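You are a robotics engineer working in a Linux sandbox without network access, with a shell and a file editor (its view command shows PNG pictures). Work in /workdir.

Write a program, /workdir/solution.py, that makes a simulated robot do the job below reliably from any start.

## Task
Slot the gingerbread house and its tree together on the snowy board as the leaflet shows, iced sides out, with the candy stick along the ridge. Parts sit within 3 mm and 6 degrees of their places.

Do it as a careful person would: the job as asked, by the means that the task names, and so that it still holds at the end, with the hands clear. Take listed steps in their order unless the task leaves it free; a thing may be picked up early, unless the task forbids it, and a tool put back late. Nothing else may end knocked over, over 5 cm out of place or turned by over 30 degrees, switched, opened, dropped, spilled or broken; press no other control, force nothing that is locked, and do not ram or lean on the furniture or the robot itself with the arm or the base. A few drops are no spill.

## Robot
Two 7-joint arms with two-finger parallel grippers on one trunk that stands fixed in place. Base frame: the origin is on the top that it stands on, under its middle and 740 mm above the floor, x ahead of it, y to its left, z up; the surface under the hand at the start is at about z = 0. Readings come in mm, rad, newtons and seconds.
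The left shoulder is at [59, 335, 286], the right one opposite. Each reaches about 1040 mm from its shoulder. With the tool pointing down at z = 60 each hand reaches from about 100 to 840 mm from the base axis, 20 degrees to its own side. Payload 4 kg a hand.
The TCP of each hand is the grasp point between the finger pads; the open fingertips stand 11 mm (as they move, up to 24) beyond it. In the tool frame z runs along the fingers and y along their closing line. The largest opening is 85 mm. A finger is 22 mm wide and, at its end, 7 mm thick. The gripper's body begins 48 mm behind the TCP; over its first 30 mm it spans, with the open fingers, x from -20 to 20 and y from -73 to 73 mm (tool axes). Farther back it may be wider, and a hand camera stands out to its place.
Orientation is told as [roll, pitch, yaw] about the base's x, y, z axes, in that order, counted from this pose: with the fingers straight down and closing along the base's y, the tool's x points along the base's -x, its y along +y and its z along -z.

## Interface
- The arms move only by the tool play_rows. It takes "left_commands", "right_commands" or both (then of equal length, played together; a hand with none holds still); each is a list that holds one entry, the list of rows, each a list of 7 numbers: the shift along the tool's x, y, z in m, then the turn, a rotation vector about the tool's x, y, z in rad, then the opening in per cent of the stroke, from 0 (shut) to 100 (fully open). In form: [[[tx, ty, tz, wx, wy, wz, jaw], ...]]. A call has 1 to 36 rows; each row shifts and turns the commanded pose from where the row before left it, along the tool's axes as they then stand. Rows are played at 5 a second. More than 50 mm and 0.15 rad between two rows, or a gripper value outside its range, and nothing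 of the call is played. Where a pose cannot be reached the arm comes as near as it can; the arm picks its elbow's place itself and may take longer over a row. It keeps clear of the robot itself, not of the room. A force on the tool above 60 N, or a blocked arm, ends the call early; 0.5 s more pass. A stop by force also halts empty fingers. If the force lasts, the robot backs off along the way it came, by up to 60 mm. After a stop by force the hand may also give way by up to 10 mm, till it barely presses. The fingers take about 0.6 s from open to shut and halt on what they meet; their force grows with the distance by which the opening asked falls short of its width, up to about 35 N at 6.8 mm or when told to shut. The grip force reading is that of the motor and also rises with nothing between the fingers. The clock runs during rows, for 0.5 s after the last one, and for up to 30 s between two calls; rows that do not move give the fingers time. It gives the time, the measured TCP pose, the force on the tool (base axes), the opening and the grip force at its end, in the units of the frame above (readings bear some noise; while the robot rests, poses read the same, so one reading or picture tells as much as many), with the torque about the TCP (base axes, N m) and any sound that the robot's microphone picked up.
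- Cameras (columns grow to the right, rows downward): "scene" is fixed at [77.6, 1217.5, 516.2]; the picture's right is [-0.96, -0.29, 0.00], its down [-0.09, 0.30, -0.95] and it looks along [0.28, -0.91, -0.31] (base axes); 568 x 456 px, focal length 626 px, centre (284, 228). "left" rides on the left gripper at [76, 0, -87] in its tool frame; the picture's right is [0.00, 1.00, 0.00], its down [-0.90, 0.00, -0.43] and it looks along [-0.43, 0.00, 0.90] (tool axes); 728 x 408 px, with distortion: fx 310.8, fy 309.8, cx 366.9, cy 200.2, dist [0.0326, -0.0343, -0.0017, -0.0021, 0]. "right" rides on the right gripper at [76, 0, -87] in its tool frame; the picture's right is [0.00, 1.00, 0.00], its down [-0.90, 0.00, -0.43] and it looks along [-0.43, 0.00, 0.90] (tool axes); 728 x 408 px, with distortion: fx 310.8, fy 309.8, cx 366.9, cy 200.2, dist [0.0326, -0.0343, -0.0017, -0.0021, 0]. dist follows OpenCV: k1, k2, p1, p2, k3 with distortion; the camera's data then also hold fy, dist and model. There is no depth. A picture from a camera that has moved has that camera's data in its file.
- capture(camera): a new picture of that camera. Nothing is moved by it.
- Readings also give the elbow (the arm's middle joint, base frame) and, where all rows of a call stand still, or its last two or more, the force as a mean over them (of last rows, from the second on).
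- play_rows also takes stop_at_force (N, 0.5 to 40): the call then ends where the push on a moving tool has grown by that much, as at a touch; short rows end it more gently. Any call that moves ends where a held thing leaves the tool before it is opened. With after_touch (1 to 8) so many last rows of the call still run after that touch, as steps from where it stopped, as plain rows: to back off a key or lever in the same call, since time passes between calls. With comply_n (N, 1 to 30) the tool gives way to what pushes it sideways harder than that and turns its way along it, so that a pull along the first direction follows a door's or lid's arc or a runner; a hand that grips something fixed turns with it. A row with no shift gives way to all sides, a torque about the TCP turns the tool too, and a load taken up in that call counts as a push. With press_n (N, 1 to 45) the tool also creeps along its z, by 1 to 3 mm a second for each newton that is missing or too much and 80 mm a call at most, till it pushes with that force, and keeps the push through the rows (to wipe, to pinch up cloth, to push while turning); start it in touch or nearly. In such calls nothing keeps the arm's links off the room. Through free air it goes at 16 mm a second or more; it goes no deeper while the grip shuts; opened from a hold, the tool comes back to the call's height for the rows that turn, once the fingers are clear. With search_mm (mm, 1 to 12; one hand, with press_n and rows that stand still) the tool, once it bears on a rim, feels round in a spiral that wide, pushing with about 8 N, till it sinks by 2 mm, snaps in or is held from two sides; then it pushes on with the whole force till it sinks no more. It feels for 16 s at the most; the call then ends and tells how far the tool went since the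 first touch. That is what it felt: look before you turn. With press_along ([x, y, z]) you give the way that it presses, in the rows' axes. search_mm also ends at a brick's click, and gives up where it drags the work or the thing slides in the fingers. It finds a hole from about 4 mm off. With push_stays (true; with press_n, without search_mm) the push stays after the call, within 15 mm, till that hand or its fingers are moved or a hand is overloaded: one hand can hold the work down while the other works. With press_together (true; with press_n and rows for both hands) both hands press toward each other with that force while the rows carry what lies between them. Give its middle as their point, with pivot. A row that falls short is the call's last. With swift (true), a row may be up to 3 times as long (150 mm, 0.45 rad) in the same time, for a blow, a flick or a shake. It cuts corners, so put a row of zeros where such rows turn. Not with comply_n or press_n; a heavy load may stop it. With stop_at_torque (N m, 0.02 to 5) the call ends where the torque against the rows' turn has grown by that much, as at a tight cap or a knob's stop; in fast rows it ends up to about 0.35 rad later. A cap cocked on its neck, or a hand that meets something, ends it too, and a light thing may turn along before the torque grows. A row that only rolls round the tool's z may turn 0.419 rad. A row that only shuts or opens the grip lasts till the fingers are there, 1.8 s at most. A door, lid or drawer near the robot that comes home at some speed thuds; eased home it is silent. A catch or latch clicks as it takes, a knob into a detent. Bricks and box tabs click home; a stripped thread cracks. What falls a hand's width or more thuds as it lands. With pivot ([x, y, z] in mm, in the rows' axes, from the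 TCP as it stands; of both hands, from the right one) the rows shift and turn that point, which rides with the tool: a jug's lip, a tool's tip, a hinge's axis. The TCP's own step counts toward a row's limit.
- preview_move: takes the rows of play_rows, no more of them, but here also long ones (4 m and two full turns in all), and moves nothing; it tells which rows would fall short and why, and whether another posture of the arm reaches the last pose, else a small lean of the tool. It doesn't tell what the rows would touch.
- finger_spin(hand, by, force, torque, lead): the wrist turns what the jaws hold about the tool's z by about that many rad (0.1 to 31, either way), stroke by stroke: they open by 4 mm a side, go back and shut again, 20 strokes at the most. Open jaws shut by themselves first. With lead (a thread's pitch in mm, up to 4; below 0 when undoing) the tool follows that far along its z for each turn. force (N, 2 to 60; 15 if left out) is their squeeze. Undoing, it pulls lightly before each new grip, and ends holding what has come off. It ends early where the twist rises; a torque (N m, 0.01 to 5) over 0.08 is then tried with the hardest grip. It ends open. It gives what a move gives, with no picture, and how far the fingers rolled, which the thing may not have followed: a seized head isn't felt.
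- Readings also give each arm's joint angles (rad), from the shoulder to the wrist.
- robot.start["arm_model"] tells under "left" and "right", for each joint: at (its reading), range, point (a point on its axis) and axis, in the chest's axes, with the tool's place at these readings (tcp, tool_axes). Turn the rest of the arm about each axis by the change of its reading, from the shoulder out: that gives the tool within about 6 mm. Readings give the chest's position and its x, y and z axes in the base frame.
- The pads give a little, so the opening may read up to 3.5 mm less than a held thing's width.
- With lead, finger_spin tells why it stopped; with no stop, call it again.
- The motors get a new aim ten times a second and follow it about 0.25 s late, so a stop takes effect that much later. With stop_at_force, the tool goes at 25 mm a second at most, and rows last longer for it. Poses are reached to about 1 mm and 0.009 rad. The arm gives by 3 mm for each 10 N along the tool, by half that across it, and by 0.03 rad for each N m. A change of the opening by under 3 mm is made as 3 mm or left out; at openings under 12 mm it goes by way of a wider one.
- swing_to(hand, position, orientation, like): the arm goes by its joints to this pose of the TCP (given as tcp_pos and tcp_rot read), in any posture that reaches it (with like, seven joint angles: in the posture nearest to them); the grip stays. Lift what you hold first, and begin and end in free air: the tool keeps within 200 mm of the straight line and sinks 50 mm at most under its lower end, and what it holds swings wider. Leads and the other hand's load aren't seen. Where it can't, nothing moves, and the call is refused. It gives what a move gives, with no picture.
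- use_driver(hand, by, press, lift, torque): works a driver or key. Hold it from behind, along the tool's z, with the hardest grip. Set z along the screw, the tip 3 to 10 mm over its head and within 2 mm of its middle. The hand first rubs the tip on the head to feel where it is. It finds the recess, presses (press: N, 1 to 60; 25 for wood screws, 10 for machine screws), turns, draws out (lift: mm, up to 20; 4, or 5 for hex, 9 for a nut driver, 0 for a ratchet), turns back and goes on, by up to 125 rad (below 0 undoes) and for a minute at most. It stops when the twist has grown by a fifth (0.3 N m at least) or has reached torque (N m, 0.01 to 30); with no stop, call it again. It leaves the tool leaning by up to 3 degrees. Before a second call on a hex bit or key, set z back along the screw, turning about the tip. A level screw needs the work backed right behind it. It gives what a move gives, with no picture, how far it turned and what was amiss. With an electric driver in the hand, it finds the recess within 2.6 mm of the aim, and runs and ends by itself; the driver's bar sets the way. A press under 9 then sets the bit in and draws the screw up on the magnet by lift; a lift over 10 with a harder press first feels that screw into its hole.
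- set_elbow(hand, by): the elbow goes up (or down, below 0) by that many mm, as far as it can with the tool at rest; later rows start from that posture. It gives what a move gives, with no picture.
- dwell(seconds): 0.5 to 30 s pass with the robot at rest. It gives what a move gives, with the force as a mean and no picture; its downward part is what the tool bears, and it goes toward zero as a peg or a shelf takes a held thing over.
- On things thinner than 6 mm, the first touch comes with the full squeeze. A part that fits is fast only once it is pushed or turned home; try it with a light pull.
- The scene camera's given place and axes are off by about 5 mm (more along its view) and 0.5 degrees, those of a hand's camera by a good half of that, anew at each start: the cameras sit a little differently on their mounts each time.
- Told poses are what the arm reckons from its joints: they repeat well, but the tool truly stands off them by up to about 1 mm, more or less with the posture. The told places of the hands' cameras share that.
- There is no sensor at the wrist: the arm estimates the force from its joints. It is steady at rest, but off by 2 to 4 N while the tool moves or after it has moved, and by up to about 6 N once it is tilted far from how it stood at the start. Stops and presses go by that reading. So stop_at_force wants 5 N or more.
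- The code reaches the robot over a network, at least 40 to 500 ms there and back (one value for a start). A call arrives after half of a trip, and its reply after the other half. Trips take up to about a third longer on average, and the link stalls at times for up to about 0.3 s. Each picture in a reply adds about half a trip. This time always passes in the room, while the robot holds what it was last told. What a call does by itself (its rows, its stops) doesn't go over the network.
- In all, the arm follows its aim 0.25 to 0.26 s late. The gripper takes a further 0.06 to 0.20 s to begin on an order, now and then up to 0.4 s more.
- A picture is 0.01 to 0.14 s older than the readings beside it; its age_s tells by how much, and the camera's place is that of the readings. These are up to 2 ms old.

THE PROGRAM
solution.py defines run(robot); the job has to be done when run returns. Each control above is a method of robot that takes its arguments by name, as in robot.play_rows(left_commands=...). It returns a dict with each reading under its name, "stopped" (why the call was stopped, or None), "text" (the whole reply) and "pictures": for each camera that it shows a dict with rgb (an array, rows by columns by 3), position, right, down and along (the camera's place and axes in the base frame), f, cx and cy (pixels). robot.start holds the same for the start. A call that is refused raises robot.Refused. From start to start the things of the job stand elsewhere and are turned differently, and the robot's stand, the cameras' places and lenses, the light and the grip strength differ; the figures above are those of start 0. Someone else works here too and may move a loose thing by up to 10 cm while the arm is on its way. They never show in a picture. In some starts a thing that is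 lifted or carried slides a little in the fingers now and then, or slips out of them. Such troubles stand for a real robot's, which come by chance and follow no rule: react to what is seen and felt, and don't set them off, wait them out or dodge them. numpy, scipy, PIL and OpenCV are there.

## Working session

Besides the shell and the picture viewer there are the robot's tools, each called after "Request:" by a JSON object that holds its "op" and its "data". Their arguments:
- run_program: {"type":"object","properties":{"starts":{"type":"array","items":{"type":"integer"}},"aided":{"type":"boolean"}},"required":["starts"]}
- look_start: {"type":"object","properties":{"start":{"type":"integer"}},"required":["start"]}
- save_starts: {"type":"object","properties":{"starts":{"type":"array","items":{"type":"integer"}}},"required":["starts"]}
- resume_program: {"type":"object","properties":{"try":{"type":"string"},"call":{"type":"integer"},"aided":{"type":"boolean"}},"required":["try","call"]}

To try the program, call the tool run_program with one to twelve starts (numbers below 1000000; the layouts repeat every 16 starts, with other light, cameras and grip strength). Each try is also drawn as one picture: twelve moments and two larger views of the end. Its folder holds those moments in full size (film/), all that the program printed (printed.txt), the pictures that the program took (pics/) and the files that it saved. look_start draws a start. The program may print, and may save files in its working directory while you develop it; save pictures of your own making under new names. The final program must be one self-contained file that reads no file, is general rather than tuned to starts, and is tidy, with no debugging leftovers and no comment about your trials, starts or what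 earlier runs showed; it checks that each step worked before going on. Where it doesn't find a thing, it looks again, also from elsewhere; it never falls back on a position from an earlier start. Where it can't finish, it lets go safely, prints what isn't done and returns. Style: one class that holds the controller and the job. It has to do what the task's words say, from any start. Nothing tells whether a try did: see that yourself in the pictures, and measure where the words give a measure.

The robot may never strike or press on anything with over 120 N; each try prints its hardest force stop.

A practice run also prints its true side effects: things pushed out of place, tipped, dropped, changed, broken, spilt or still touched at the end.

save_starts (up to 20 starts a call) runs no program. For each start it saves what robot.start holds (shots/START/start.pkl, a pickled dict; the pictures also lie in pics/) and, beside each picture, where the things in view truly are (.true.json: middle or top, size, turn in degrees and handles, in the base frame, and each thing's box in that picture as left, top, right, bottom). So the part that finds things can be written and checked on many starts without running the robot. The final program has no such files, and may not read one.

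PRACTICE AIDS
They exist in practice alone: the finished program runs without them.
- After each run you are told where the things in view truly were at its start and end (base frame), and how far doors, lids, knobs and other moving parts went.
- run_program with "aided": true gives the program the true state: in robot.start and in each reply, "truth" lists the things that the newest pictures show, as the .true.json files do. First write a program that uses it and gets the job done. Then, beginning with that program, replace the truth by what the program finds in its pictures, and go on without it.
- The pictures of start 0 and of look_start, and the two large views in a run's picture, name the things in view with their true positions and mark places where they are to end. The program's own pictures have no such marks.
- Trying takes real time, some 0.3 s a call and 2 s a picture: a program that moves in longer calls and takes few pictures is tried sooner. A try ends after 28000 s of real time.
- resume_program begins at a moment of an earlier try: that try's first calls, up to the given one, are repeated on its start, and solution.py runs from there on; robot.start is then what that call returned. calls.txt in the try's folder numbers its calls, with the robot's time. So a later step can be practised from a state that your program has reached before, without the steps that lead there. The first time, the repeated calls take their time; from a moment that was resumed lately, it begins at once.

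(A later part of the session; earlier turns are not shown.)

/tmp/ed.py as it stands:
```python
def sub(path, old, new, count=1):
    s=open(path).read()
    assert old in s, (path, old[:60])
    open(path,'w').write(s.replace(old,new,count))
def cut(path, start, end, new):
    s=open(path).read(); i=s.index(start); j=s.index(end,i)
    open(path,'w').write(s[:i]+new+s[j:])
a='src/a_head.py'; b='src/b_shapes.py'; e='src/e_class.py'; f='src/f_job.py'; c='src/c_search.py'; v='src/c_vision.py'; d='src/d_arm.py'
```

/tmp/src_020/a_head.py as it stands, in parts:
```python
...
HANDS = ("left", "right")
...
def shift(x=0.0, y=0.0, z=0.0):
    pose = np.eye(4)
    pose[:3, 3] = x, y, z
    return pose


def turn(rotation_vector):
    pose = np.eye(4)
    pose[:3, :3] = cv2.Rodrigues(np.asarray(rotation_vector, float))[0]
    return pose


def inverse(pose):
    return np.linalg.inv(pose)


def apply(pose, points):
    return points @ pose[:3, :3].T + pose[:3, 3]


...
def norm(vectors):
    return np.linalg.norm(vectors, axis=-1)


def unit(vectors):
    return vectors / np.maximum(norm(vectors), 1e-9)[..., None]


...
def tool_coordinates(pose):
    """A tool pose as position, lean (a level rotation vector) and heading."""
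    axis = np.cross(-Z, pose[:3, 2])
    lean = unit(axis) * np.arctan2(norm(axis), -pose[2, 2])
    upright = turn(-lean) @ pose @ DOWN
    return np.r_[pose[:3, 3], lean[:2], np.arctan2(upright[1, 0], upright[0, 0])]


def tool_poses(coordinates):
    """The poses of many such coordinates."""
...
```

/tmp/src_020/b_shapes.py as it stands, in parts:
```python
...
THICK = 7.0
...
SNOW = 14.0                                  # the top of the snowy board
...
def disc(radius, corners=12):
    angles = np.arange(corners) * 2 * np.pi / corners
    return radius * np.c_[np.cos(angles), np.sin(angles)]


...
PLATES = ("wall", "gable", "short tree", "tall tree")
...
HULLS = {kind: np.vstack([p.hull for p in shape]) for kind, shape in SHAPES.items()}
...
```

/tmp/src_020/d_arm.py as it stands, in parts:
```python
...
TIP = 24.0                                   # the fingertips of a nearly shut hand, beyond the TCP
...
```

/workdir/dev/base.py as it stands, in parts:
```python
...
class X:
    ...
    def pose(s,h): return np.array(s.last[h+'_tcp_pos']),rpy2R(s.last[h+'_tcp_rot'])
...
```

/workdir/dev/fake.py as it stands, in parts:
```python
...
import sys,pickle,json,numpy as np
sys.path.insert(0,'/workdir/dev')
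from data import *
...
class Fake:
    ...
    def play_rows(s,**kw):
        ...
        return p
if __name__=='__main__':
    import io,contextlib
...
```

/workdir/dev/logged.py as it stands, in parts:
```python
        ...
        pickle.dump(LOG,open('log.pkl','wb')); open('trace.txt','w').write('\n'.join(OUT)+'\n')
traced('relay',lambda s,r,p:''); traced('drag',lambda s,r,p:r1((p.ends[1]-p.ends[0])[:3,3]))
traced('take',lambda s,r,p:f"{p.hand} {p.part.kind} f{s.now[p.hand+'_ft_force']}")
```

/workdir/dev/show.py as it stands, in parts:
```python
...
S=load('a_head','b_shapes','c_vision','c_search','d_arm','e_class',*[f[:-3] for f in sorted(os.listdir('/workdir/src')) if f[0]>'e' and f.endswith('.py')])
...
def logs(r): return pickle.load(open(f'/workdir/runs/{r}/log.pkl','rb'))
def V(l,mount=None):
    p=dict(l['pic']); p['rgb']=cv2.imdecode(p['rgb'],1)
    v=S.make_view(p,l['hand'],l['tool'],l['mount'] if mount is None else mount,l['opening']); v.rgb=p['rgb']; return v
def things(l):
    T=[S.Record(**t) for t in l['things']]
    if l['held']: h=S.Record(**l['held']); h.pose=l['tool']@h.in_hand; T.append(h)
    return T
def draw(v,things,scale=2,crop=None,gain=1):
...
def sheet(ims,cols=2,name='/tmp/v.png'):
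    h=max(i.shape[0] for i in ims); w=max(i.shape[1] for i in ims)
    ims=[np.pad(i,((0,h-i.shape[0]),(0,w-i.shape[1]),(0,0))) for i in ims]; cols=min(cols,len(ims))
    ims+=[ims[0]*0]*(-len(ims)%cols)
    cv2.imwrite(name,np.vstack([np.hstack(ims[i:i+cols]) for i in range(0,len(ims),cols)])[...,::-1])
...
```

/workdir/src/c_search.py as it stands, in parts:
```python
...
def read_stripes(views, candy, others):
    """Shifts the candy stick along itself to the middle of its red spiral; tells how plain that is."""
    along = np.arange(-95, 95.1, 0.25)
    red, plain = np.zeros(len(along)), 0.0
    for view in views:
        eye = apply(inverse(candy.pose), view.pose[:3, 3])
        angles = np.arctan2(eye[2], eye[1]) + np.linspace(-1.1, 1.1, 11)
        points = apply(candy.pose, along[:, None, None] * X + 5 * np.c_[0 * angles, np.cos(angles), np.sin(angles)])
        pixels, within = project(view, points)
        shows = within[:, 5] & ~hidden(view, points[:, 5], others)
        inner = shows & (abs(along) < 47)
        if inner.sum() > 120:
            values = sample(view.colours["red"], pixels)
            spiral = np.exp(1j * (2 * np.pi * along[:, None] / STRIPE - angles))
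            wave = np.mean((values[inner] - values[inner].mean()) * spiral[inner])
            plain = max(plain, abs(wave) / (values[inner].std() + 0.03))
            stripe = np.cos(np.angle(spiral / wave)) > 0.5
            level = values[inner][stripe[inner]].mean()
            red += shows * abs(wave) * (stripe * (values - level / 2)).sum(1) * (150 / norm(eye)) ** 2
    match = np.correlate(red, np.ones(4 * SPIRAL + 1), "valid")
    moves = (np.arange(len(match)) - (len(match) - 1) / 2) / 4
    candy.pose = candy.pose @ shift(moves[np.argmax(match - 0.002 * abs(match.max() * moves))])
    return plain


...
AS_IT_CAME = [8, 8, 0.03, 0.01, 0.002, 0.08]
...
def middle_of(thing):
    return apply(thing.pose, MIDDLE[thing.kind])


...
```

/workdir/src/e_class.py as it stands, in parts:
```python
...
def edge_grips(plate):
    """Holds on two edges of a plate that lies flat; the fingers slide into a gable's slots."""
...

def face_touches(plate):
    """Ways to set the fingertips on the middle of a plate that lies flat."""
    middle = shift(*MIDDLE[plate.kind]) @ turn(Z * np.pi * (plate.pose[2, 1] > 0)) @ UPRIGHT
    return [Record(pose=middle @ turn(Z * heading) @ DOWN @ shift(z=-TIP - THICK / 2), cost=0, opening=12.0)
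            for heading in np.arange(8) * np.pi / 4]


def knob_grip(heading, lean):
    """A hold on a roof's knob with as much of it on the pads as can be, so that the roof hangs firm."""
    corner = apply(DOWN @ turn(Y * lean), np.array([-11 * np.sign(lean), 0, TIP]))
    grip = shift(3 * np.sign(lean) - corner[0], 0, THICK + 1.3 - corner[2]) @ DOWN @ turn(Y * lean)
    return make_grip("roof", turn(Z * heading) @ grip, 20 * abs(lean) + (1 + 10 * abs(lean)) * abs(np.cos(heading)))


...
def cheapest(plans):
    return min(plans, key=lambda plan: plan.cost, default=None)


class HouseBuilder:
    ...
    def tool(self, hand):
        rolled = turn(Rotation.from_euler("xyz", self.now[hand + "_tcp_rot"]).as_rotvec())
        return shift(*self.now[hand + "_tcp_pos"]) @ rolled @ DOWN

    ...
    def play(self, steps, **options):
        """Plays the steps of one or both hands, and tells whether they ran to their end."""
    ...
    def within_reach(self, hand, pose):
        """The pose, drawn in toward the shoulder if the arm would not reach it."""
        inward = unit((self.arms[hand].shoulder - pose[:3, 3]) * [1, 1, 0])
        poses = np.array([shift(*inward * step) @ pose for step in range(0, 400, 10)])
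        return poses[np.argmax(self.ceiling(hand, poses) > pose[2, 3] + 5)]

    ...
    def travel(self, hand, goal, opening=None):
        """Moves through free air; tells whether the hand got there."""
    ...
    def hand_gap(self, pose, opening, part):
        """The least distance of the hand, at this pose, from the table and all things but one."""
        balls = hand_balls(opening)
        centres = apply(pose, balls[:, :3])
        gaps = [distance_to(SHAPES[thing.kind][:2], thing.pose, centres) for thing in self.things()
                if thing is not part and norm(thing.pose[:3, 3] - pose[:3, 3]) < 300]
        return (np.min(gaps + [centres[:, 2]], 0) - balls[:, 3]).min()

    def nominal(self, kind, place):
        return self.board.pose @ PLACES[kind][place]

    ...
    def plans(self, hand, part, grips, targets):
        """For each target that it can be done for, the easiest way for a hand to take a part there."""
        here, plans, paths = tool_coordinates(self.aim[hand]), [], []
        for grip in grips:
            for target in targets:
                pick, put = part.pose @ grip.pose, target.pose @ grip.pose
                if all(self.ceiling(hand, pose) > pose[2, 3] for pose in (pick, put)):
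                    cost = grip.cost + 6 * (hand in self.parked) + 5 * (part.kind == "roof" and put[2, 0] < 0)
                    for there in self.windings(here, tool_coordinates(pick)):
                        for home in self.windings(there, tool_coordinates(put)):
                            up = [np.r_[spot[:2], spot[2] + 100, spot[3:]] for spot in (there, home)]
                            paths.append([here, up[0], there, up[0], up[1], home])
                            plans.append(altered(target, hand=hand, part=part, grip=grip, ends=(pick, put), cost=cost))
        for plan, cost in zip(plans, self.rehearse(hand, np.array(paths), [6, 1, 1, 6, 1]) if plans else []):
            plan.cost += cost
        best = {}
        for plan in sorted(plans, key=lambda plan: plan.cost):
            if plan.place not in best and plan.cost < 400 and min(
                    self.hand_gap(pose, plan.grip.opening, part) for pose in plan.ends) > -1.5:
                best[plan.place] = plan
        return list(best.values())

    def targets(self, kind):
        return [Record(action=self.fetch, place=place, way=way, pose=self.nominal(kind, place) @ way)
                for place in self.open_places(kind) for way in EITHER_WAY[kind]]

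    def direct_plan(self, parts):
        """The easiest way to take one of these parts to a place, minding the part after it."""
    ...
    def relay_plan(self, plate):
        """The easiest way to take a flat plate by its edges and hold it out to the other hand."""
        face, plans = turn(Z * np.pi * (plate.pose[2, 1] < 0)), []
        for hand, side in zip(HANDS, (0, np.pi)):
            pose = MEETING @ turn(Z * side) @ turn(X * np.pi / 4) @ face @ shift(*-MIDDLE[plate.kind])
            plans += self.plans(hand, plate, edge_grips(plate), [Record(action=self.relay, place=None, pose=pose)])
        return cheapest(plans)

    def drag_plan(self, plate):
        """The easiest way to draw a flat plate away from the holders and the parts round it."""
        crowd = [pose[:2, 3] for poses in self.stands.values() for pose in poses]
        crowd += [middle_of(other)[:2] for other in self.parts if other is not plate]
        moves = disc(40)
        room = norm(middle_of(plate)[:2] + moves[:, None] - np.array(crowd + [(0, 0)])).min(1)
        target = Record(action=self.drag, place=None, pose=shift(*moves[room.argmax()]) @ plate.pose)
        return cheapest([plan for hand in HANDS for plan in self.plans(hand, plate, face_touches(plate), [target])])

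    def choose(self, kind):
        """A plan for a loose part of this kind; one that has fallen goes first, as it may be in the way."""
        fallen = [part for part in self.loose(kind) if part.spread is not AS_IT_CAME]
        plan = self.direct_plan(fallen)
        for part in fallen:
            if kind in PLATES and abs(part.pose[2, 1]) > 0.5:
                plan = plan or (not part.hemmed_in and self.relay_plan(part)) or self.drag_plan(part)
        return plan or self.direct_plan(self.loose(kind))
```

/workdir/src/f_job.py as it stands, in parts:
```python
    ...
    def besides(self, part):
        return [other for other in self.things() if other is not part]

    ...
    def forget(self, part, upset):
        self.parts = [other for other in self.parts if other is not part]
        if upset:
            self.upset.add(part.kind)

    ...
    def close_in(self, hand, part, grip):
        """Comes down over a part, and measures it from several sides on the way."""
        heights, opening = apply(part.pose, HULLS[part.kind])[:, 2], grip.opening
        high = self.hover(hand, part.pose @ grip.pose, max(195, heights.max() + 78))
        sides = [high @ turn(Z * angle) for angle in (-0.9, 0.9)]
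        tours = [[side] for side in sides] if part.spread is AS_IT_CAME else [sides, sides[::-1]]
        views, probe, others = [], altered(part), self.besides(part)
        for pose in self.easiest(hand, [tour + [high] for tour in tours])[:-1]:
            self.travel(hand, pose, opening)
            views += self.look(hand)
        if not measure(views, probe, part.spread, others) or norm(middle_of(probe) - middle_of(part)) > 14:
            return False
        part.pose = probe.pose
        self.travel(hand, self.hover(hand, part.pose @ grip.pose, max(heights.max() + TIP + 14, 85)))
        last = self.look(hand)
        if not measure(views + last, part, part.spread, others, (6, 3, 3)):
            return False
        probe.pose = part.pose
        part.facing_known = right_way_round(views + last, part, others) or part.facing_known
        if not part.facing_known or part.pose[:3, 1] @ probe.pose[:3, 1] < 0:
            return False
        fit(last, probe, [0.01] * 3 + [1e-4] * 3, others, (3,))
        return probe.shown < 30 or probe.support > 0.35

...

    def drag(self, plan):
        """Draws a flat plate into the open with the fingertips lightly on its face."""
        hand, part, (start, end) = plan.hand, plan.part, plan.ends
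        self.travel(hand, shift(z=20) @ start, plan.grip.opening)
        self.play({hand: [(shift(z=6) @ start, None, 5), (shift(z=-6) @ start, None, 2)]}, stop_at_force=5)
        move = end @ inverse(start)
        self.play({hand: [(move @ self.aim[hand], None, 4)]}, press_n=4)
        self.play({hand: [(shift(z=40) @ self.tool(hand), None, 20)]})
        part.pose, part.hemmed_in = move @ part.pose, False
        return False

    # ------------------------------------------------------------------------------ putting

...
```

```bash
cd /workdir && cat > /tmp/tf.py <<'EOF'
import sys,re
# compact trace: only fallen parts in the stock
run=sys.argv[1]; a=int(sys.argv[2]); b=int(sys.argv[3]); skip=sys.argv[4:] ; last=None
for l in open(f'/workdir/runs/{run}/trace.txt'):
    w=l.split()
    if not w: continue
    n=w[1] if w[0]=='!' else w[0]
    if n.isdigit(): cur=int(n)
    else: cur=locals().get('cur',0)
    if not a<=cur<=b or (len(w)>2 and w[2] in skip+['calibrate']): continue
    l=l.rstrip().replace(', ',',').replace('-0.0','0').replace('0.0,','0,')
    if len(w)>2 and w[2]=='take_stock':
        p=l.split(';'); l=f"{w[0]} stock"+''.join(x.split('missing')[0] for x in p if re.search(r'F( |$)',x.split('missing')[0]) and 'False' not in x)+' miss'+l.split('missing')[1]
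    l=re.sub(r'the force on the tool changed.*','force',l); l=re.sub(r'^(\d+) [\d.]+ ',r'\1 ',l)
    if l!=last: print(l[:150])
    last=l
EOF
python3 /tmp/tf.py 021_start0 92 132 squeeze; echo ...; python3 /tmp/tf.py 021_start0 262 325 squeeze; echo ==3; python3 /tmp/tf.py 021_start3 0 400 squeeze close_in look_at_load
```

```text
98 look_at_load  tall tree s0.17 err[-91.6,-12.6,119.5] tilt94 moved[0,0,0,0,0,0] o5.7
107 stock wall s0.90 err[-0.9,-0.6,0.0] tilt0F tall tree s0.90 err[0.3,-0.2,0.7] tilt94F  miss []
113 close_in True short tree s0.84 err[0.7,-0.3,0.0] tilt0
115 take True right short tree f[-0.8,0.4,-1.6]
DROPPED short tree 2 [610,-119.3,142.1]
123 look_at_load  short tree s0.00 err[-77.8,-39.7,143.3] tilt90 moved[0,0,0,0,0,0] o5.7
132 stock wall s0.90 err[-0.9,-0.6,0.0] tilt0F tall tree s0.90 err[2.5,-0.2,0.2] tilt94F short tree s0.96 err[1.5,-0.6,0.2] tilt90F  miss []
...
   ! 263 406.7 stopped in row 9 (right hand): force
265 relay True
271 close_in True candy s0.82 err[0.9,-0.2,0] tilt90
273 take True right candy f[-0.5,0.3,-1.6]
DROPPED candy 0 [121.4,195.6,78.3]
281 look_at_load  candy s0.26 err[20.2,12.4,83.5] tilt90 moved[0,0,0,0,0,0.0] o7.5
290 stock wall s0.90 err[-1.3,-0.2,0.9] tilt0F tall tree s0.90 err[-0.6,-0.8,1.2] tilt94F candy s0.68 err[-0.2,0.3,2.4] tilt90F  miss []
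299 close_in True candy s0.66 err[-0.3,0.2,0.1] tilt90
   ! 300 456.2 stopped in row 11 (right hand): force
302 take False right candy f[0.3,-1.9,-3.1]
   ! 306 467.8 None ['right hand out of reach,approached as far as the arm can: row 15 (row 15: the arm would meet the other arm; short by 1.0 mm and 
   ! 307 468.6 None ['right hand out of reach,approached as far as the arm can: row 1 (row 1: the arm would meet the other arm; short by 1.0 mm and 0.
   ! 310 470.7 None ['right hand out of reach,approached as far as the arm can: row 1 (row 1: the arm would meet the other arm; short by 2.0 mm and 0.
   ! 311 471.5 None ['right hand out of reach,approached as far as the arm can: row 1 (row 1: the arm would meet the other arm; short by 2.0 mm and 0.
313 stock wall s0.90 err[-1.0,-0.2,0.6] tilt0F tall tree s0.90 err[-1.1,-0.9,1.8] tilt94F candy s0.66 err[-0.3,1.4,-8.4] tilt90F  miss []
319 close_in True roof s0.92 err[-0.2,0.9,0.0] tilt0
324 take True right roof f[-1.5,-0.1,-1.9]
DROPPED roof 1 [735.9,-253.8,119.0]
==3
10 stock miss []
31 take True left tall tree f[-0.1,-1.0,1.3]
DROPPED tall tree 0 [653.4,206.7,132.4]
48 stock tall tree s0.90 err[1.0,-1.2,0.9] tilt117F  miss []
56 take True left candy f[0,-0.8,1.4]
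   ! 60 101.0 None ['heard: thud']
   ! 61 102.3 None ['heard: thud,thud']
DROPPED candy 3 [618.9,304.5,166.1]
73 stock tall tree s0.90 err[1.8,-1.4,-0.3] tilt118F gable s0.58 err[0.7,-0.5,3.8] tilt8F  miss ['candy']
73 stock tall tree s0.90 err[1.8,-1.4,-0.3] tilt118F gable s0.58 err[0,0.5,0.9] tilt8F  miss ['candy']
82 stock tall tree s0.90 err[0.5,0.1,-0.2] tilt118F gable s0.58 err[0.4,0.5,2.0] tilt8F  miss ['candy']
86 stock tall tree s0.90 err[0.7,0,-0.5] tilt118F gable s0.58 err[0.5,0.4,1.9] tilt8F  miss ['candy']
90 stock tall tree s0.90 err[0.2,0,-0.6] tilt118F gable s0.58 err[0.8,0.5,1.8] tilt8F  miss ['candy']
94 stock tall tree s0.90 err[0.3,0.2,-0.5] tilt118F gable s0.58 err[0.8,0.6,1.7] tilt8F  miss ['candy']
98 stock tall tree s0.90 err[0.1,0.1,-0.4] tilt118F gable s0.58 err[0.8,0.5,1.6] tilt8F  miss ['candy']
   ! 107 172.9 stopped in row 3 (left hand): the force on the tool passed its limit at 60 N (the readings are from after the stop); the commanded pose
111 take True left roof f[-2.5,-0.1,2.5]
DROPPED roof 3 [199.0,-91.4,178.0]
128 stock tall tree s0.90 err[-3.8,1.8,0.8] tilt118F gable s0.58 err[0.8,0.5,1.6] tilt8F roof s1.00 err[0.1,0.6,-1.7] tilt180F gable s0.86 err[-0.4,-0
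128 stock tall tree s0.90 err[-3.9,2.1,1.1] tilt118F gable s0.58 err[0.8,0.5,1.6] tilt8F roof s1.00 err[0.1,0.6,-1.7] tilt180F gable s0.86 err[-0.4,-0
137 stock tall tree s0.90 err[0.1,0.1,-0.4] tilt118F gable s0.58 err[0.8,0.5,1.7] tilt8F roof s1.00 err[0.4,1.3,0.2] tilt180F gable s0.86 err[0.8,-0.9
141 stock tall tree s0.90 err[0.6,0.1,-0.6] tilt118F gable s0.58 err[0.6,0.6,2.3] tilt8F roof s1.00 err[0.3,1.7,0.3] tilt180F gable s0.86 err[0.9,-1.1
145 stock tall tree s0.90 err[0.3,0.1,-0.6] tilt118F gable s0.58 err[0.7,0.6,2.2] tilt8F roof s1.00 err[0.7,1.4,-0.1] tilt180F gable s0.86 err[1.0,-0.
149 stock tall tree s0.90 err[0.2,0.2,-0.4] tilt118F gable s0.58 err[0.7,0.7,2.0] tilt8F roof s1.00 err[1.0,1.1,-1.0] tilt180F gable s0.86 err[1.1,-0.
153 stock tall tree s0.90 err[0,0.1,-0.2] tilt118F gable s0.58 err[0.6,0.7,2.0] tilt8F roof s1.00 err[0.8,1.0,-0.9] tilt180F gable s0.86 err[0.9,-0.6,
162 take True left short tree f[-0.4,-1.0,2.6]
DROPPED short tree 0 [303.2,-118.5,98.1]
179 stock tall tree s0.90 err[0.2,1.5,5.3] tilt118F gable s0.58 err[0.6,0.7,2.0] tilt8F roof s1.00 err[-0.6,0,-0.7] tilt180F gable s0.86 err[-0.5,-0.1
179 stock tall tree s0.90 err[3.2,0.6,4.0] tilt118F gable s0.58 err[0.6,0.7,2.0] tilt8F roof s1.00 err[-0.6,0,-0.7] tilt180F gable s0.86 err[-0.5,-0.1
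190 stock tall tree s0.90 err[0.2,0,0.2] tilt118F gable s0.58 err[0.5,0.4,1.3] tilt8F roof s1.00 err[0.4,1.9,-1.6] tilt180F gable s0.86 err[0.5,-1.3,1
194 stock tall tree s0.90 err[0.3,0,0] tilt118F gable s0.58 err[0.5,0.4,1.3] tilt8F roof s1.00 err[1.7,2.8,-7.3] tilt180F gable s0.86 err[0.6,-1.3,1.4
198 stock tall tree s0.90 err[0.2,0,0.0] tilt118F gable s0.58 err[0.5,0.4,1.3] tilt8F roof s1.00 err[0.3,1.7,-2.3] tilt180F gable s0.86 err[0.8,-1.2,1
202 stock tall tree s0.90 err[0.3,0.1,0] tilt118F gable s0.58 err[0.5,0.5,1.4] tilt8F roof s1.00 err[0.5,1.6,-2.3] tilt180F gable s0.86 err[0.7,-1.0,1
206 stock tall tree s0.90 err[0.3,0.1,0.1] tilt118F gable s0.58 err[0.4,0.6,1.5] tilt8F roof s1.00 err[0.2,1.7,-1.7] tilt180F gable s0.86 err[0.5,-1.1
234 take True right short tree f[1.0,0.6,0.7]
249 take True left short tree f[-1.1,0,0.7]
   ! 259 420.2 stopped in row 8 (left hand): force
261 relay True
272 take True left gable f[-0.9,-0.8,1.1]
DROPPED gable 1 [253.9,-52.6,147.6]
289 stock tall tree s0.90 err[3.5,0.9,2.5] tilt118F gable s0.58 err[0.4,0.6,1.5] tilt8F roof s1.00 err[-0.7,0.4,-0.3] tilt180F gable s0.94 err[-0.6,0.
289 stock tall tree s0.90 err[4.5,0.7,5.1] tilt118F gable s0.58 err[0.4,0.6,1.5] tilt8F roof s1.00 err[-0.7,0.4,-0.3] tilt180F gable s0.94 err[-0.6,0.
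298 stock tall tree s0.90 err[-1.7,-1.0,-1.4] tilt118F gable s0.58 err[2.3,-0.9,-0.9] tilt8F roof s1.00 err[1.0,0.7,-1.9] tilt180F gable s0.94 err[0.5
302 stock tall tree s0.90 err[-1.3,-1.0,-1.0] tilt118F gable s0.58 err[1.9,-1.2,-1.2] tilt8F roof s1.00 err[2.7,1.4,-7.7] tilt180F gable s0.94 err[0.5
306 stock tall tree s0.90 err[-1.6,-1.0,-0.9] tilt118F gable s0.58 err[2.0,-1.4,-1.4] tilt8F roof s1.00 err[1.1,-0.3,-1.9] tilt180F gable s0.94 err[0.
310 stock tall tree s0.90 err[-1.6,-0.9,-0.9] tilt118F gable s0.58 err[2.1,-1.3,-1.4] tilt8F roof s1.00 err[1.5,0.3,-3.0] tilt180F gable s0.94 err[0.3
314 stock tall tree s0.90 err[-1.4,-0.8,-0.8] tilt118F gable s0.58 err[2.0,-1.3,-1.3] tilt8F roof s1.00 err[1.5,0.3,-3.0] tilt180F gable s0.94 err[0.3
326 take True left gable f[-0.4,-0.7,-0.1]
```

```bash
cd /workdir && sed -n '99,110p' runs/021_start3/calls.txt | cut -c1-200; python3 /tmp/tf.py 021_start3 99 111 take_stock; python3 /tmp/tf.py 021_start6 32 125 take_stock | cut -c1-120 | head -32;  python3 /tmp/tf.py 021_start6 150 230 take_stock | cut -c1-120; python3 dev/show.py 021_start3 103 106 109
```

```text
99 160.9 s play_rows
100 163.6 s play_rows
101 164.7 s dwell
102 164.9 s capture
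103 167.1 s play_rows
104 168.2 s dwell
105 168.4 s capture
106 171.0 s play_rows
107 172.9 s play_rows
108 174.0 s dwell
109 175.5 s play_rows
110 176.6 s dwell
105 close_in True roof s0.86 err[0.3,0.3,0] tilt0
   ! 107 172.9 stopped in row 3 (left hand): the force on the tool passed its limit at 60 N (the readings are from after the stop); the commanded pose
111 squeeze True 20.9 2.8N
111 take True left roof f[-2.5,-0.1,2.5]
DROPPED roof 3 [199.0,-91.4,178.0]
33 squeeze True 6.8 2.2N
33 take True right tall tree f[0.5,-0.8,-0.4]
DROPPED tall tree 0 [271.5,156.1,131.7]
41 look_at_load  tall tree s0.00 err[20.5,-43.9,83.4] tilt75 moved[0,0,0,0,0,0] o5.6
   ! 52 97.2 stopped in row 9 (right hand): force
54 drag False [-20,34.6,0.0]
   ! 65 124.9 stopped in row 9 (right hand): force
67 drag False [-34.6,20,0.0]
   ! 78 149.6 stopped in row 9 (right hand): force
80 drag False [-34.6,20,0.0]
112 close_in True tall tree s0.92 err[-0.1,0.5,-0.1] tilt74
114 squeeze True 60.4 2.8N
114 take True right tall tree f[-2.8,0.5,3.1]
120 look_at_load  tall tree s0.87 err[0.5,-0.1,0.1] tilt45 moved[0.1,-0.1,0.4,0.7,1.0,0.4] o60.0
150 close_in True short tree s0.81 err[0.5,0.2,0.0] tilt0
152 squeeze True 6.8 2.6N
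152 take True right short tree f[-0.8,0.3,-0.1]
DROPPED short tree 2 [584.5,-131.4,122.4]
160 look_at_load  short tree s0.04 err[-48.9,5.7,97.2] tilt97 moved[0,0,0,0,0,0.0] o5.6
175 close_in True wall s0.82 err[0.4,0.3,0] tilt0
177 squeeze True 6.8 2.4N
177 take True right wall f[0.4,0.4,0.0]
DROPPED wall 1 [646.8,-104.9,105.9]
185 look_at_load  wall s0.00 err[-19.6,19.0,65.2] tilt14 moved[0,0,0,0,0,0.0] o5.6
203 close_in False wall s0.93 err[-0.3,-0.5,0.0] tilt14
203 take False right wall f[-0.9,-0.6,0.7]
221 close_in False wall s0.90 err[0.1,-0.7,-0.3] tilt14
221 take False right wall f[-0.1,0.1,-0.4]
```

```bash
cd /workdir && python3 - <<'EOF'
import sys; sys.path.insert(0,'dev')
from show import *
L=logs('021_start3')
for l in L:
    if 98<=l['call']<=105: print(l['call'],l['hand'],S.tool_coordinates(l['tool']))
l=[l for l in L if l['call']==105][0]; ims=[draw(V(l),things(l),1,None,1.3)]
L=logs('021_start6')
for c in (197,200,203): l=[l for l in L if l['call']==c][0]; ims.append(draw(V(l),[t for t in things(l) if t.kind=='wall'],1,None,1.3))
sheet(ims)
EOF
grep -A3 '^   ! 107' runs/021_start3/trace.txt | head -1 | cut -c1-600; grep -E '^98 .*next_plan' runs/021_start3/trace.txt
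```

```text
98 right [ 498.7  -350.3   344.8     0.07    0.16   -0.4 ]
102 left [ 152.5  -154.3   195.9     0.01    0.      1.  ]
105 left [ 151.4  -153.1    86.1     0.01   -0.      1.9 ]
   ! 107 172.9 stopped in row 3 (left hand): the force on the tool passed its limit at 60 N (the readings are from after the stop); the commanded pose is now the measured one []
```

View /tmp/v.png

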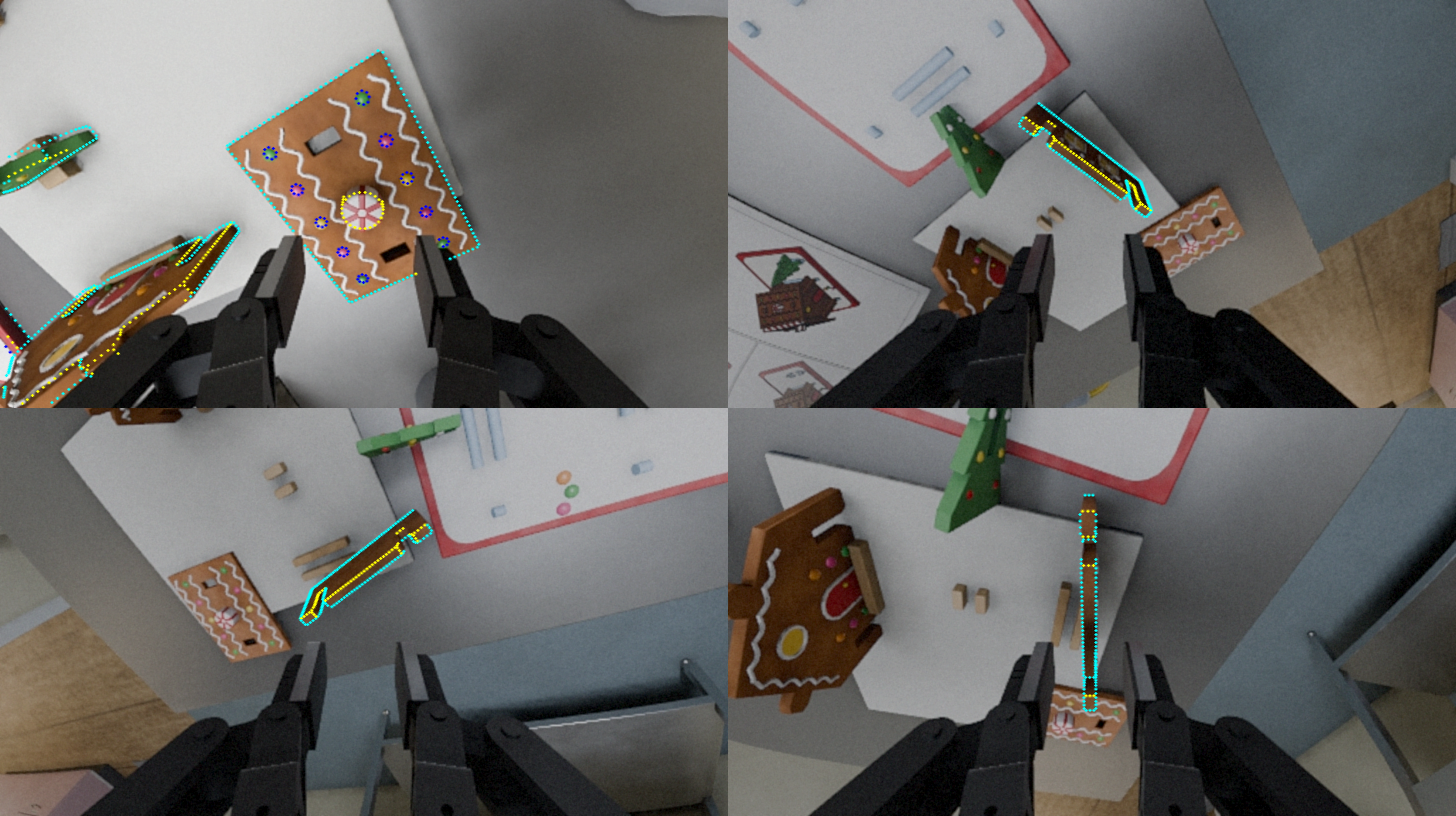

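```bash
cd /workdir && cat > solution.py <<'EOF'
import cv2
def run(robot):
    s=robot.start; print({k:s[k] for k in s if k.startswith('left') and k!='left_elbow'},s['left_elbow'],s['right_tcp_pos'])
    def pic(n):
        for c in ('scene','left'): cv2.imwrite(f'{c}{n}.png',robot.capture(camera=c)['pictures'][c]['rgb'][...,::-1])
    pic(0)
    for o in (36,30,25.4,20.6):
        r=robot.play_rows(left_commands=[[[0]*6+[o/.85]]*2]); print(o,r['left_ft_force'],r['left_ft_torque'],r['left_tcp_pos'],r['left_opening'],r['left_grip_force'],r['stopped'])
    pic(1)
EOF
```

```text
(no output)
```

Request:
{"op": "resume_program", "data": {"try": "021_start3", "call": 106}}

```text
start 3: the program ran to its end; ended at 177 s after 8 calls; force stops 0; side effects: gh stick on the floor; gh roof0 is still touched; picture: runs/022_start3/film.png
truly, at the start (base frame, mm): snowy cake board middle [486.0, 28.0, 11.0], turned -62.0 degrees; gingerbread side wall middle [371.0, -173.0, 38.0], turned 45.0 degrees; gingerbread gable middle [262.0, -64.0, 62.0], turned 45.0 degrees; gingerbread roof middle [151.0, -153.0, 18.0], turned -131.0 degrees; short biscuit tree middle [318.0, -120.0, 40.0], turned 45.0 degrees; gingerbread side wall middle [704.0, 159.0, 38.0], turned 45.0 degrees; gingerbread gable middle [594.0, 269.0, 62.0], turned 45.0 degrees; gingerbread roof middle [778.0, 308.0, 18.0], turned 73.0 degrees; tall biscuit tree middle [651.0, 212.0, 51.0], turned 45.0 degrees; candy stick middle [686.0, 368.0, 25.0], turned 135.0 degrees; first gingerbread board middle [272.0, -159.0, 10.0], turned 45.0 degrees; gingerbread leaflet middle [275.0, 235.0, 133.0], turned 37.0 degrees
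truly, at the end (base frame, mm): snowy cake board middle [486.0, 28.0, 11.0], turned -62.0 degrees; gingerbread side wall middle [371.0, -173.0, 38.0], turned 45.0 degrees; gingerbread gable middle [262.0, -64.0, 62.0], turned 45.0 degrees; gingerbread roof middle [151.0, -153.0, 18.0], turned -131.0 degrees; short biscuit tree middle [318.0, -120.0, 40.0], turned 45.0 degrees; gingerbread side wall middle [704.0, 159.0, 38.0], turned 45.0 degrees; gingerbread gable middle [598.0, 264.0, 62.0], turned 45.0 degrees; gingerbread roof middle [778.0, 308.0, 18.0], turned 73.0 degrees; tall biscuit tree middle [562.0, 159.0, 20.0], turned -151.0 degrees; first gingerbread board middle [272.0, -159.0, 10.0], turned 45.0 degrees; gingerbread leaflet middle [275.0, 235.0, 133.0], turned 37.0 degrees
{'left_tcp_pos': [151.3, -153.0, 40.3], 'left_tcp_rot': [-0.003, -0.007, 1.901], 'left_ft_force': [-0.6, -1.0, 0.3], 'left_ft_torque': [0.05, -0.09, 0.02], 'left_opening': 46.1, 'left_grip_force': 0.1, 'left_joint angles': [1.375, 0.764, -0.014, 1.676, 0.017, 0.71, -0.157], "left joints allow a turn about the tool's z of": [4.014, -2.793]} [122.0, 46.1, 590.0] [330.4, -559.8, 344.7]
36 [-0.7, -1.0, 0.2] [0.05, -0.09, 0.02] [151.3, -153.1, 40.6] 36.0 0.1 None
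30 [-0.7, -1.0, 0.3] [0.06, -0.09, 0.02] [151.4, -153.1, 40.6] 30.0 0.2 None
25.4 [-0.7, -1.1, 0.4] [0.08, -0.08, 0.02] [151.4, -153.1, 40.6] 24.7 0.0 None
20.6 [-1.4, -1.0, 0.6] [0.03, -0.09, -0.01] [151.3, -153.2, 40.6] 21.6 2.0 None
```

```bash
cd /workdir && cat > solution.py <<'EOF'
def run(robot):
    def go(*os):
        r=robot.play_rows(left_commands=[[[0]*6+[o/.85] for o in os]]); print(os,r['left_ft_force'],r['left_tcp_pos'],r['left_opening'],r['left_grip_force'],r['stopped'] and r['stopped'][:70])
    for k in range(4):
        go(25.4,20.6,20.6); go(20.6); go(46,46,46)
    for k in range(3):
        go(35,25.4,25.4,20.6,20.6); go(46,46,46)
EOF
```

```text
(no output)
```

Request:
{"op": "resume_program", "data": {"try": "021_start3", "call": 106}}

```text
start 3: the program ran to its end; ended at 198 s after 18 calls; force stops 1, the hardest at 60 N; side effects: gh stick on the floor; picture: runs/023_start3/film.png
truly, at the start (base frame, mm): snowy cake board middle [486.0, 28.0, 11.0], turned -62.0 degrees; gingerbread side wall middle [371.0, -173.0, 38.0], turned 45.0 degrees; gingerbread gable middle [262.0, -64.0, 62.0], turned 45.0 degrees; gingerbread roof middle [151.0, -153.0, 18.0], turned -131.0 degrees; short biscuit tree middle [318.0, -120.0, 40.0], turned 45.0 degrees; gingerbread side wall middle [704.0, 159.0, 38.0], turned 45.0 degrees; gingerbread gable middle [594.0, 269.0, 62.0], turned 45.0 degrees; gingerbread roof middle [778.0, 308.0, 18.0], turned 73.0 degrees; tall biscuit tree middle [651.0, 212.0, 51.0], turned 45.0 degrees; candy stick middle [686.0, 368.0, 25.0], turned 135.0 degrees; first gingerbread board middle [272.0, -159.0, 10.0], turned 45.0 degrees; gingerbread leaflet middle [275.0, 235.0, 133.0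], turned 37.0 degrees
truly, at the end (base frame, mm): snowy cake board middle [486.0, 28.0, 11.0], turned -62.0 degrees; gingerbread side wall middle [351.0, -174.0, 38.0], turned 42.0 degrees; gingerbread gable middle [249.0, -54.0, 63.0], turned 42.0 degrees; gingerbread roof middle [156.0, -165.0, 18.0], turned -145.0 degrees; short biscuit tree middle [306.0, -119.0, 40.0], turned 42.0 degrees; gingerbread side wall middle [704.0, 159.0, 38.0], turned 45.0 degrees; gingerbread gable middle [598.0, 264.0, 62.0], turned 45.0 degrees; gingerbread roof middle [778.0, 308.0, 18.0], turned 73.0 degrees; tall biscuit tree middle [562.0, 159.0, 20.0], turned -151.0 degrees; first gingerbread board middle [257.0, -154.0, 10.0], turned 42.0 degrees; gingerbread leaflet middle [275.0, 235.0, 133.0], turned 37.0 degrees
(25.4, 20.6, 20.6) [-0.4, -1.1, 0.8] [151.1, -153.1, 41.1] 21.1 0.8 stopped in row 3 (left hand): the force on the tool passed its limit a
(20.6,) [6.6, -10.0, 13.5] [160.3, -163.5, 51.4] 33.1 16.5 None
(46, 46, 46) [-0.6, -0.1, 0.4] [151.7, -153.0, 41.2] 46.3 0.0 None
(25.4, 20.6, 20.6) [-0.3, -0.2, 0.4] [151.8, -153.0, 41.2] 20.9 1.6 None
(20.6,) [-0.4, -0.2, 0.5] [151.8, -153.0, 41.2] 20.9 1.8 None
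(46, 46, 46) [-0.6, -0.1, 0.3] [151.8, -153.0, 41.2] 45.6 0.0 None
(25.4, 20.6, 20.6) [-0.6, -0.1, 0.4] [151.8, -153.0, 41.2] 21.1 0.9 None
(20.6,) [-0.6, -0.2, 0.3] [151.8, -153.0, 41.2] 21.1 0.3 None
(46, 46, 46) [-0.6, -0.2, 0.3] [151.8, -153.0, 41.2] 46.1 0.1 None
(25.4, 20.6, 20.6) [-0.7, -0.2, 0.5] [151.7, -153.0, 41.2] 21.1 1.0 None
(20.6,) [-0.7, -0.1, 0.4] [151.8, -153.0, 41.2] 21.1 1.5 None
(46, 46, 46) [-0.6, -0.2, 0.5] [151.8, -153.0, 41.1] 46.1 0.1 None
(35, 25.4, 25.4, 20.6, 20.6) [-0.6, -0.2, 0.4] [151.8, -153.0, 41.1] 21.1 0.5 None
(46, 46, 46) [-0.6, -0.2, 0.3] [151.8, -153.0, 41.1] 46.1 0.0 None
(35, 25.4, 25.4, 20.6, 20.6) [-0.8, -0.2, 0.5] [151.7, -153.0, 41.0] 21.1 2.3 None
(46, 46, 46) [-0.7, -0.2, 0.4] [151.8, -153.0, 41.0] 45.6 0.0 None
(35, 25.4, 25.4, 20.6, 20.6) [-0.7, -0.3, -0.6] [151.8, -153.1, 41.6] 21.1 0.3 None
(46, 46, 46) [-0.7, -0.3, 0.0] [151.8, -153.1, 41.6] 46.1 0.1 None
```

```bash
cd /workdir && cat > /tmp/t19.py <<'EOF'
import sys; sys.path.insert(0,'/workdir/dev')
import show
from fake import *
def state(run,call,n):
    L=show.logs(run); l=[l for l in L if l['call']>call][0]
    f=Fake(n); b=f.b=S.HouseBuilder(f); T=[S.Record(**t) for t in l['things']]
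    for t in T:
        if t.kind!='board' and list(t.spread)==list(S.AS_IT_CAME): t.spread=S.AS_IT_CAME
    b.board=[t for t in T if t.kind=='board'][0]; b.parts=[t for t in T if t.kind!='board']; return b
if __name__=='__main__':
  for run,call,n,kind in [('021_start0',107,0,'tall tree'),('021_start6',50,6,'tall tree'),('021_start6',63,6,'tall tree'),('021_start6',89,6,'tall tree')]:
    b=state(run,call,n); p=[p for p in b.parts if p.kind==kind][0]
    print(run,call,S.middle_of(p).round(),p.pose[2,:3].round(2),'low',S.apply(p.pose,S.HULLS[kind])[:,2].min().round(1))
    print('  edge gaps',[round(b.hand_gap(p.pose@g.pose,g.opening,p),1) for g in S.edge_grips(p)],'face',[round(b.hand_gap(p.pose@g.pose,g.opening,p),1) for g in S.face_touches(p)])
    r=b.relay_plan(p); d=b.drag_plan(p); print('  ',r and round(r.cost),d and round(d.cost))
EOF
python3 /tmp/t19.py; python3 dev/show.py -m 021_start0 107 021_start6 50 63 89
```

```text
021_start0 107 [358.  81.   7.] [ 0.18  0.98 -0.06] low -0.1
  edge gaps [np.float64(-9.2), np.float64(-9.2)] face [np.float64(4.7), np.float64(4.8), np.float64(2.7), np.float64(2.7), np.float64(4.7), np.float64(4.8), np.float64(2.7), np.float64(2.7)]
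   None None
021_start6 50 [274. 236.  32.] [ 0.31 -0.92  0.26] low 8.2
  edge gaps [np.float64(-6.9), np.float64(-5.6)] face [np.float64(15.8), np.float64(18.7), np.float64(8.7), np.float64(17.1), np.float64(15.8), np.float64(18.7), np.float64(16.7), np.float64(17.1)]
   None 374
021_start6 63 [259. 224.  33.] [-0.31  0.91  0.28] low 8.6
  edge gaps [np.float64(-0.0), np.float64(-0.0)] face [np.float64(18.8), np.float64(18.6), np.float64(8.9), np.float64(17.4), np.float64(18.8), np.float64(18.6), np.float64(17.3), np.float64(17.4)]
   142 279
021_start6 89 [293. 203.  33.] [ 0.3  -0.91  0.28] low 8.4
  edge gaps [np.float64(-1.5), np.float64(-11.5)] face [np.float64(23.7), np.float64(14.4), np.float64(-5.2), np.float64(23.5), np.float64(23.7), np.float64(24.9), np.float64(23.4), np.float64(23.5)]
   75 160
```

View /tmp/v.png

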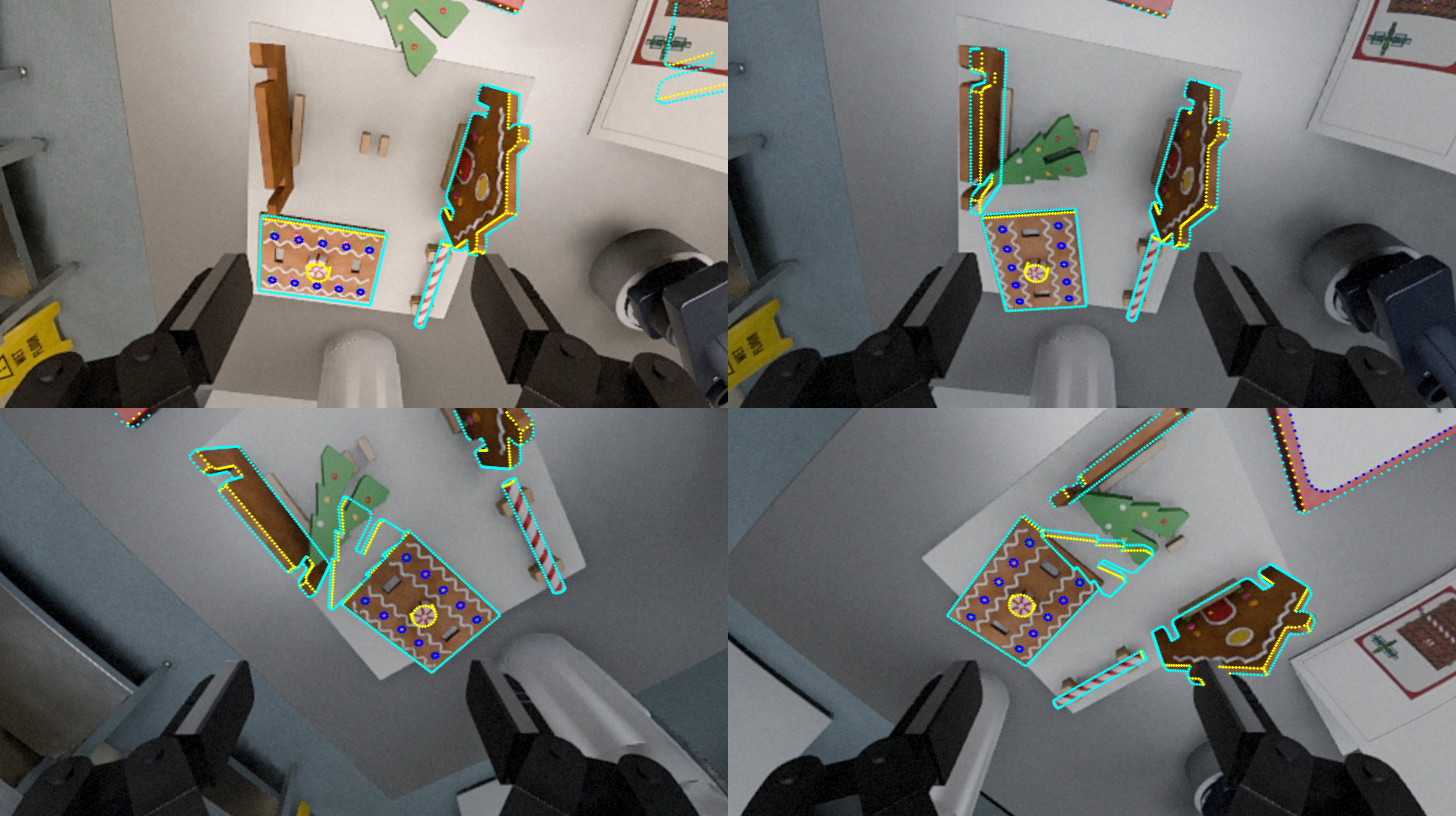

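```bash
cd /workdir && python3 - <<'EOF'
exec(open('/tmp/ed.py').read())
sub(c,'np.cos(np.angle(spiral / wave)) > 0.5','np.cos(np.angle(spiral) - np.angle(wave)) > 0.5')
cut(e,'def face_touches','def knob_grip(','''def lies_flat(part):
    return part.kind in PLATES and abs(part.pose[2, 1]) > 0.5


def touches(plate):
    """Ways to set the fingertips on a flat plate's middle, or beside the top of one that stands on edge."""
    if lies_flat(plate):
        spots = [(middle_of(plate) + Z * (THICK / 2 + 11 * np.sqrt(1 - plate.pose[2, 1] ** 2)), heading)
                 for heading in np.arange(8) * np.pi / 4]
    else:
        hull, across = apply(plate.pose, HULLS[plate.kind]), plate.pose[:3, 1]
        top = (2 * hull[hull[:, 2].argmax()] + middle_of(plate)) / 3
        spots = [(top + 22 * side * across, np.arctan2(across[1], across[0]) + way)
                 for side in (-1, 1) for way in (-np.pi / 2, np.pi / 2)]
    return [Record(pose=inverse(plate.pose) @ tool_poses(np.r_[spot + TIP * Z, 0, 0, heading]), cost=0, opening=12.0)
            for spot, heading in spots]


''')
cut(e,'    def drag_plan','    def choose','''    def nudge_plan(self, plate):
        """The easiest way to shove a fallen plate away from the holders, the board and the other parts."""
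        crowd = np.array([pose[:2, 3] for poses in self.stands.values() for pose in poses]
                         + [middle_of(other)[:2] for other in self.besides(plate)])
        plans = []
        for touch in touches(plate):
            toward = unit((middle_of(plate) - (plate.pose @ touch.pose)[:3, 3]) * [1, 1, 0])
            toward = plate.pose[:3, 1] * np.sign(toward @ plate.pose[:3, 1])
            moves = disc(40, 8) if lies_flat(plate) else [50 * toward[:2]]
            targets = [Record(action=self.nudge, place=None, pose=shift(*move) @ plate.pose,
                              cost=2000 / norm(middle_of(plate)[:2] + move - crowd).min()) for move in moves]
            plans += [plan for hand in HANDS for plan in self.plans(hand, plate, [touch], targets)]
        return cheapest(plans)

''')
cut(e,'''            if kind in PLATES and abs(part.pose[2, 1]) > 0.5:
                plan =''','''        return plan or self.direct_plan(self.loose''','''            if not plan and lies_flat(part) and not part.hemmed_in:
                plan = self.relay_plan(part)
            if not plan and kind in PLATES:
                plan = self.nudge_plan(part)
''')
sub(e,'cost = grip.cost + 6 *','cost = grip.cost + target.cost + 6 *')
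sub(e,'Record(action=self.fetch, place=place, way=way, pose=self.nominal(kind, place) @ way)','Record(action=self.fetch, place=place, way=way, pose=self.nominal(kind, place) @ way, cost=0)')
sub(e,'Record(action=self.relay, place=None, pose=pose)','Record(action=self.relay, place=None, pose=pose, cost=0)')
sub(e,'''        return (np.min(gaps + [centres[:, 2]], 0) - balls[:, 3]).min()''','''        ground = min(apply(part.pose, HULLS[part.kind])[:, 2].min() + 1, SNOW) * (part.kind == "candy")
        return (np.min(gaps + [centres[:, 2] - ground], 0) - balls[:, 3]).min()''')
cut(f,'    def drag(self, plan):','    # ------------------------------------------------------------------------------ putting','''    def nudge(self, plan):
        """Draws a flat plate into the open with the fingertips lightly on it, or lays one down that is on edge."""
        hand, part, (start, end) = plan.hand, plan.part, plan.ends
        flat, move = lies_flat(part), end @ inverse(start)
        self.travel(hand, shift(z=25) @ start, plan.grip.opening)
        self.play({hand: [(shift(z=6) @ start, None, 5), (shift(z=-9 * flat) @ start, None, 2)]}, stop_at_force=5)
        pressed = shift(z=-1.5 * flat) @ self.tool(hand)
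        self.play({hand: [(pressed, None, 2), (move @ pressed, None, 5)]}, stop_at_force=12)
        self.play({hand: [(shift(z=40) @ self.tool(hand), None, 20)]})
        self.forget(part, upset=True)
        return False

''')
sub(f,'''        sides = [high @ turn(Z * angle) for angle in (-0.9, 0.9)]
        tours = [[side] for side in sides] if part.spread is AS_IT_CAME else [sides, sides[::-1]]
''','''        fallen = part.spread is not AS_IT_CAME
        sides = [self.within_reach(hand, high @ turn(Z * angle) @ shift(45 * fallen)) for angle in (-0.9, 0.9)]
        tours = [sides, sides[::-1]] if fallen else [[side] for side in sides]
''')
EOF
grep -n "def within_reach" -A6 src/e_class.py; sed -i "s/traced('drag'/traced('nudge'/" dev/logged.py; sed -i 's/face_touches/touches/; s/drag_plan/nudge_plan/' /tmp/t19.py; time python3 /tmp/t19.py | cut -c1-100
```

```text
168:    def within_reach(self, hand, pose):
169-        """The pose, drawn in toward the shoulder if the arm would not reach it."""
170-        inward = unit((self.arms[hand].shoulder - pose[:3, 3]) * [1, 1, 0])
171-        poses = np.array([shift(*inward * step) @ pose for step in range(0, 400, 10)])
172-        return poses[np.argmax(self.ceiling(hand, poses) > pose[2, 3] + 5)]
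173-
174-    def strain(self, hand, joints, points, poses):
021_start0 107 [358.  81.   7.] [ 0.18  0.98 -0.06] low -0.1
  edge gaps [np.float64(-9.2), np.float64(-9.2)] face [np.float64(5.3), np.float64(6.3), np.float64(
   None 20
021_start6 50 [274. 236.  32.] [ 0.31 -0.92  0.26] low 8.2
  edge gaps [np.float64(-6.9), np.float64(-5.6)] face [np.float64(12.4), np.float64(15.9), np.float6
   None 72
021_start6 63 [259. 224.  33.] [-0.31  0.91  0.28] low 8.6
  edge gaps [np.float64(-0.0), np.float64(-0.0)] face [np.float64(25.9), np.float64(26.8), np.float6
   142 74
021_start6 89 [293. 203.  33.] [ 0.3  -0.91  0.28] low 8.4
  edge gaps [np.float64(-1.5), np.float64(-11.5)] face [np.float64(15.7), np.float64(24.4), np.float
   75 44
real	0m3.417s
user	0m3.356s
sys	0m0.164s
```

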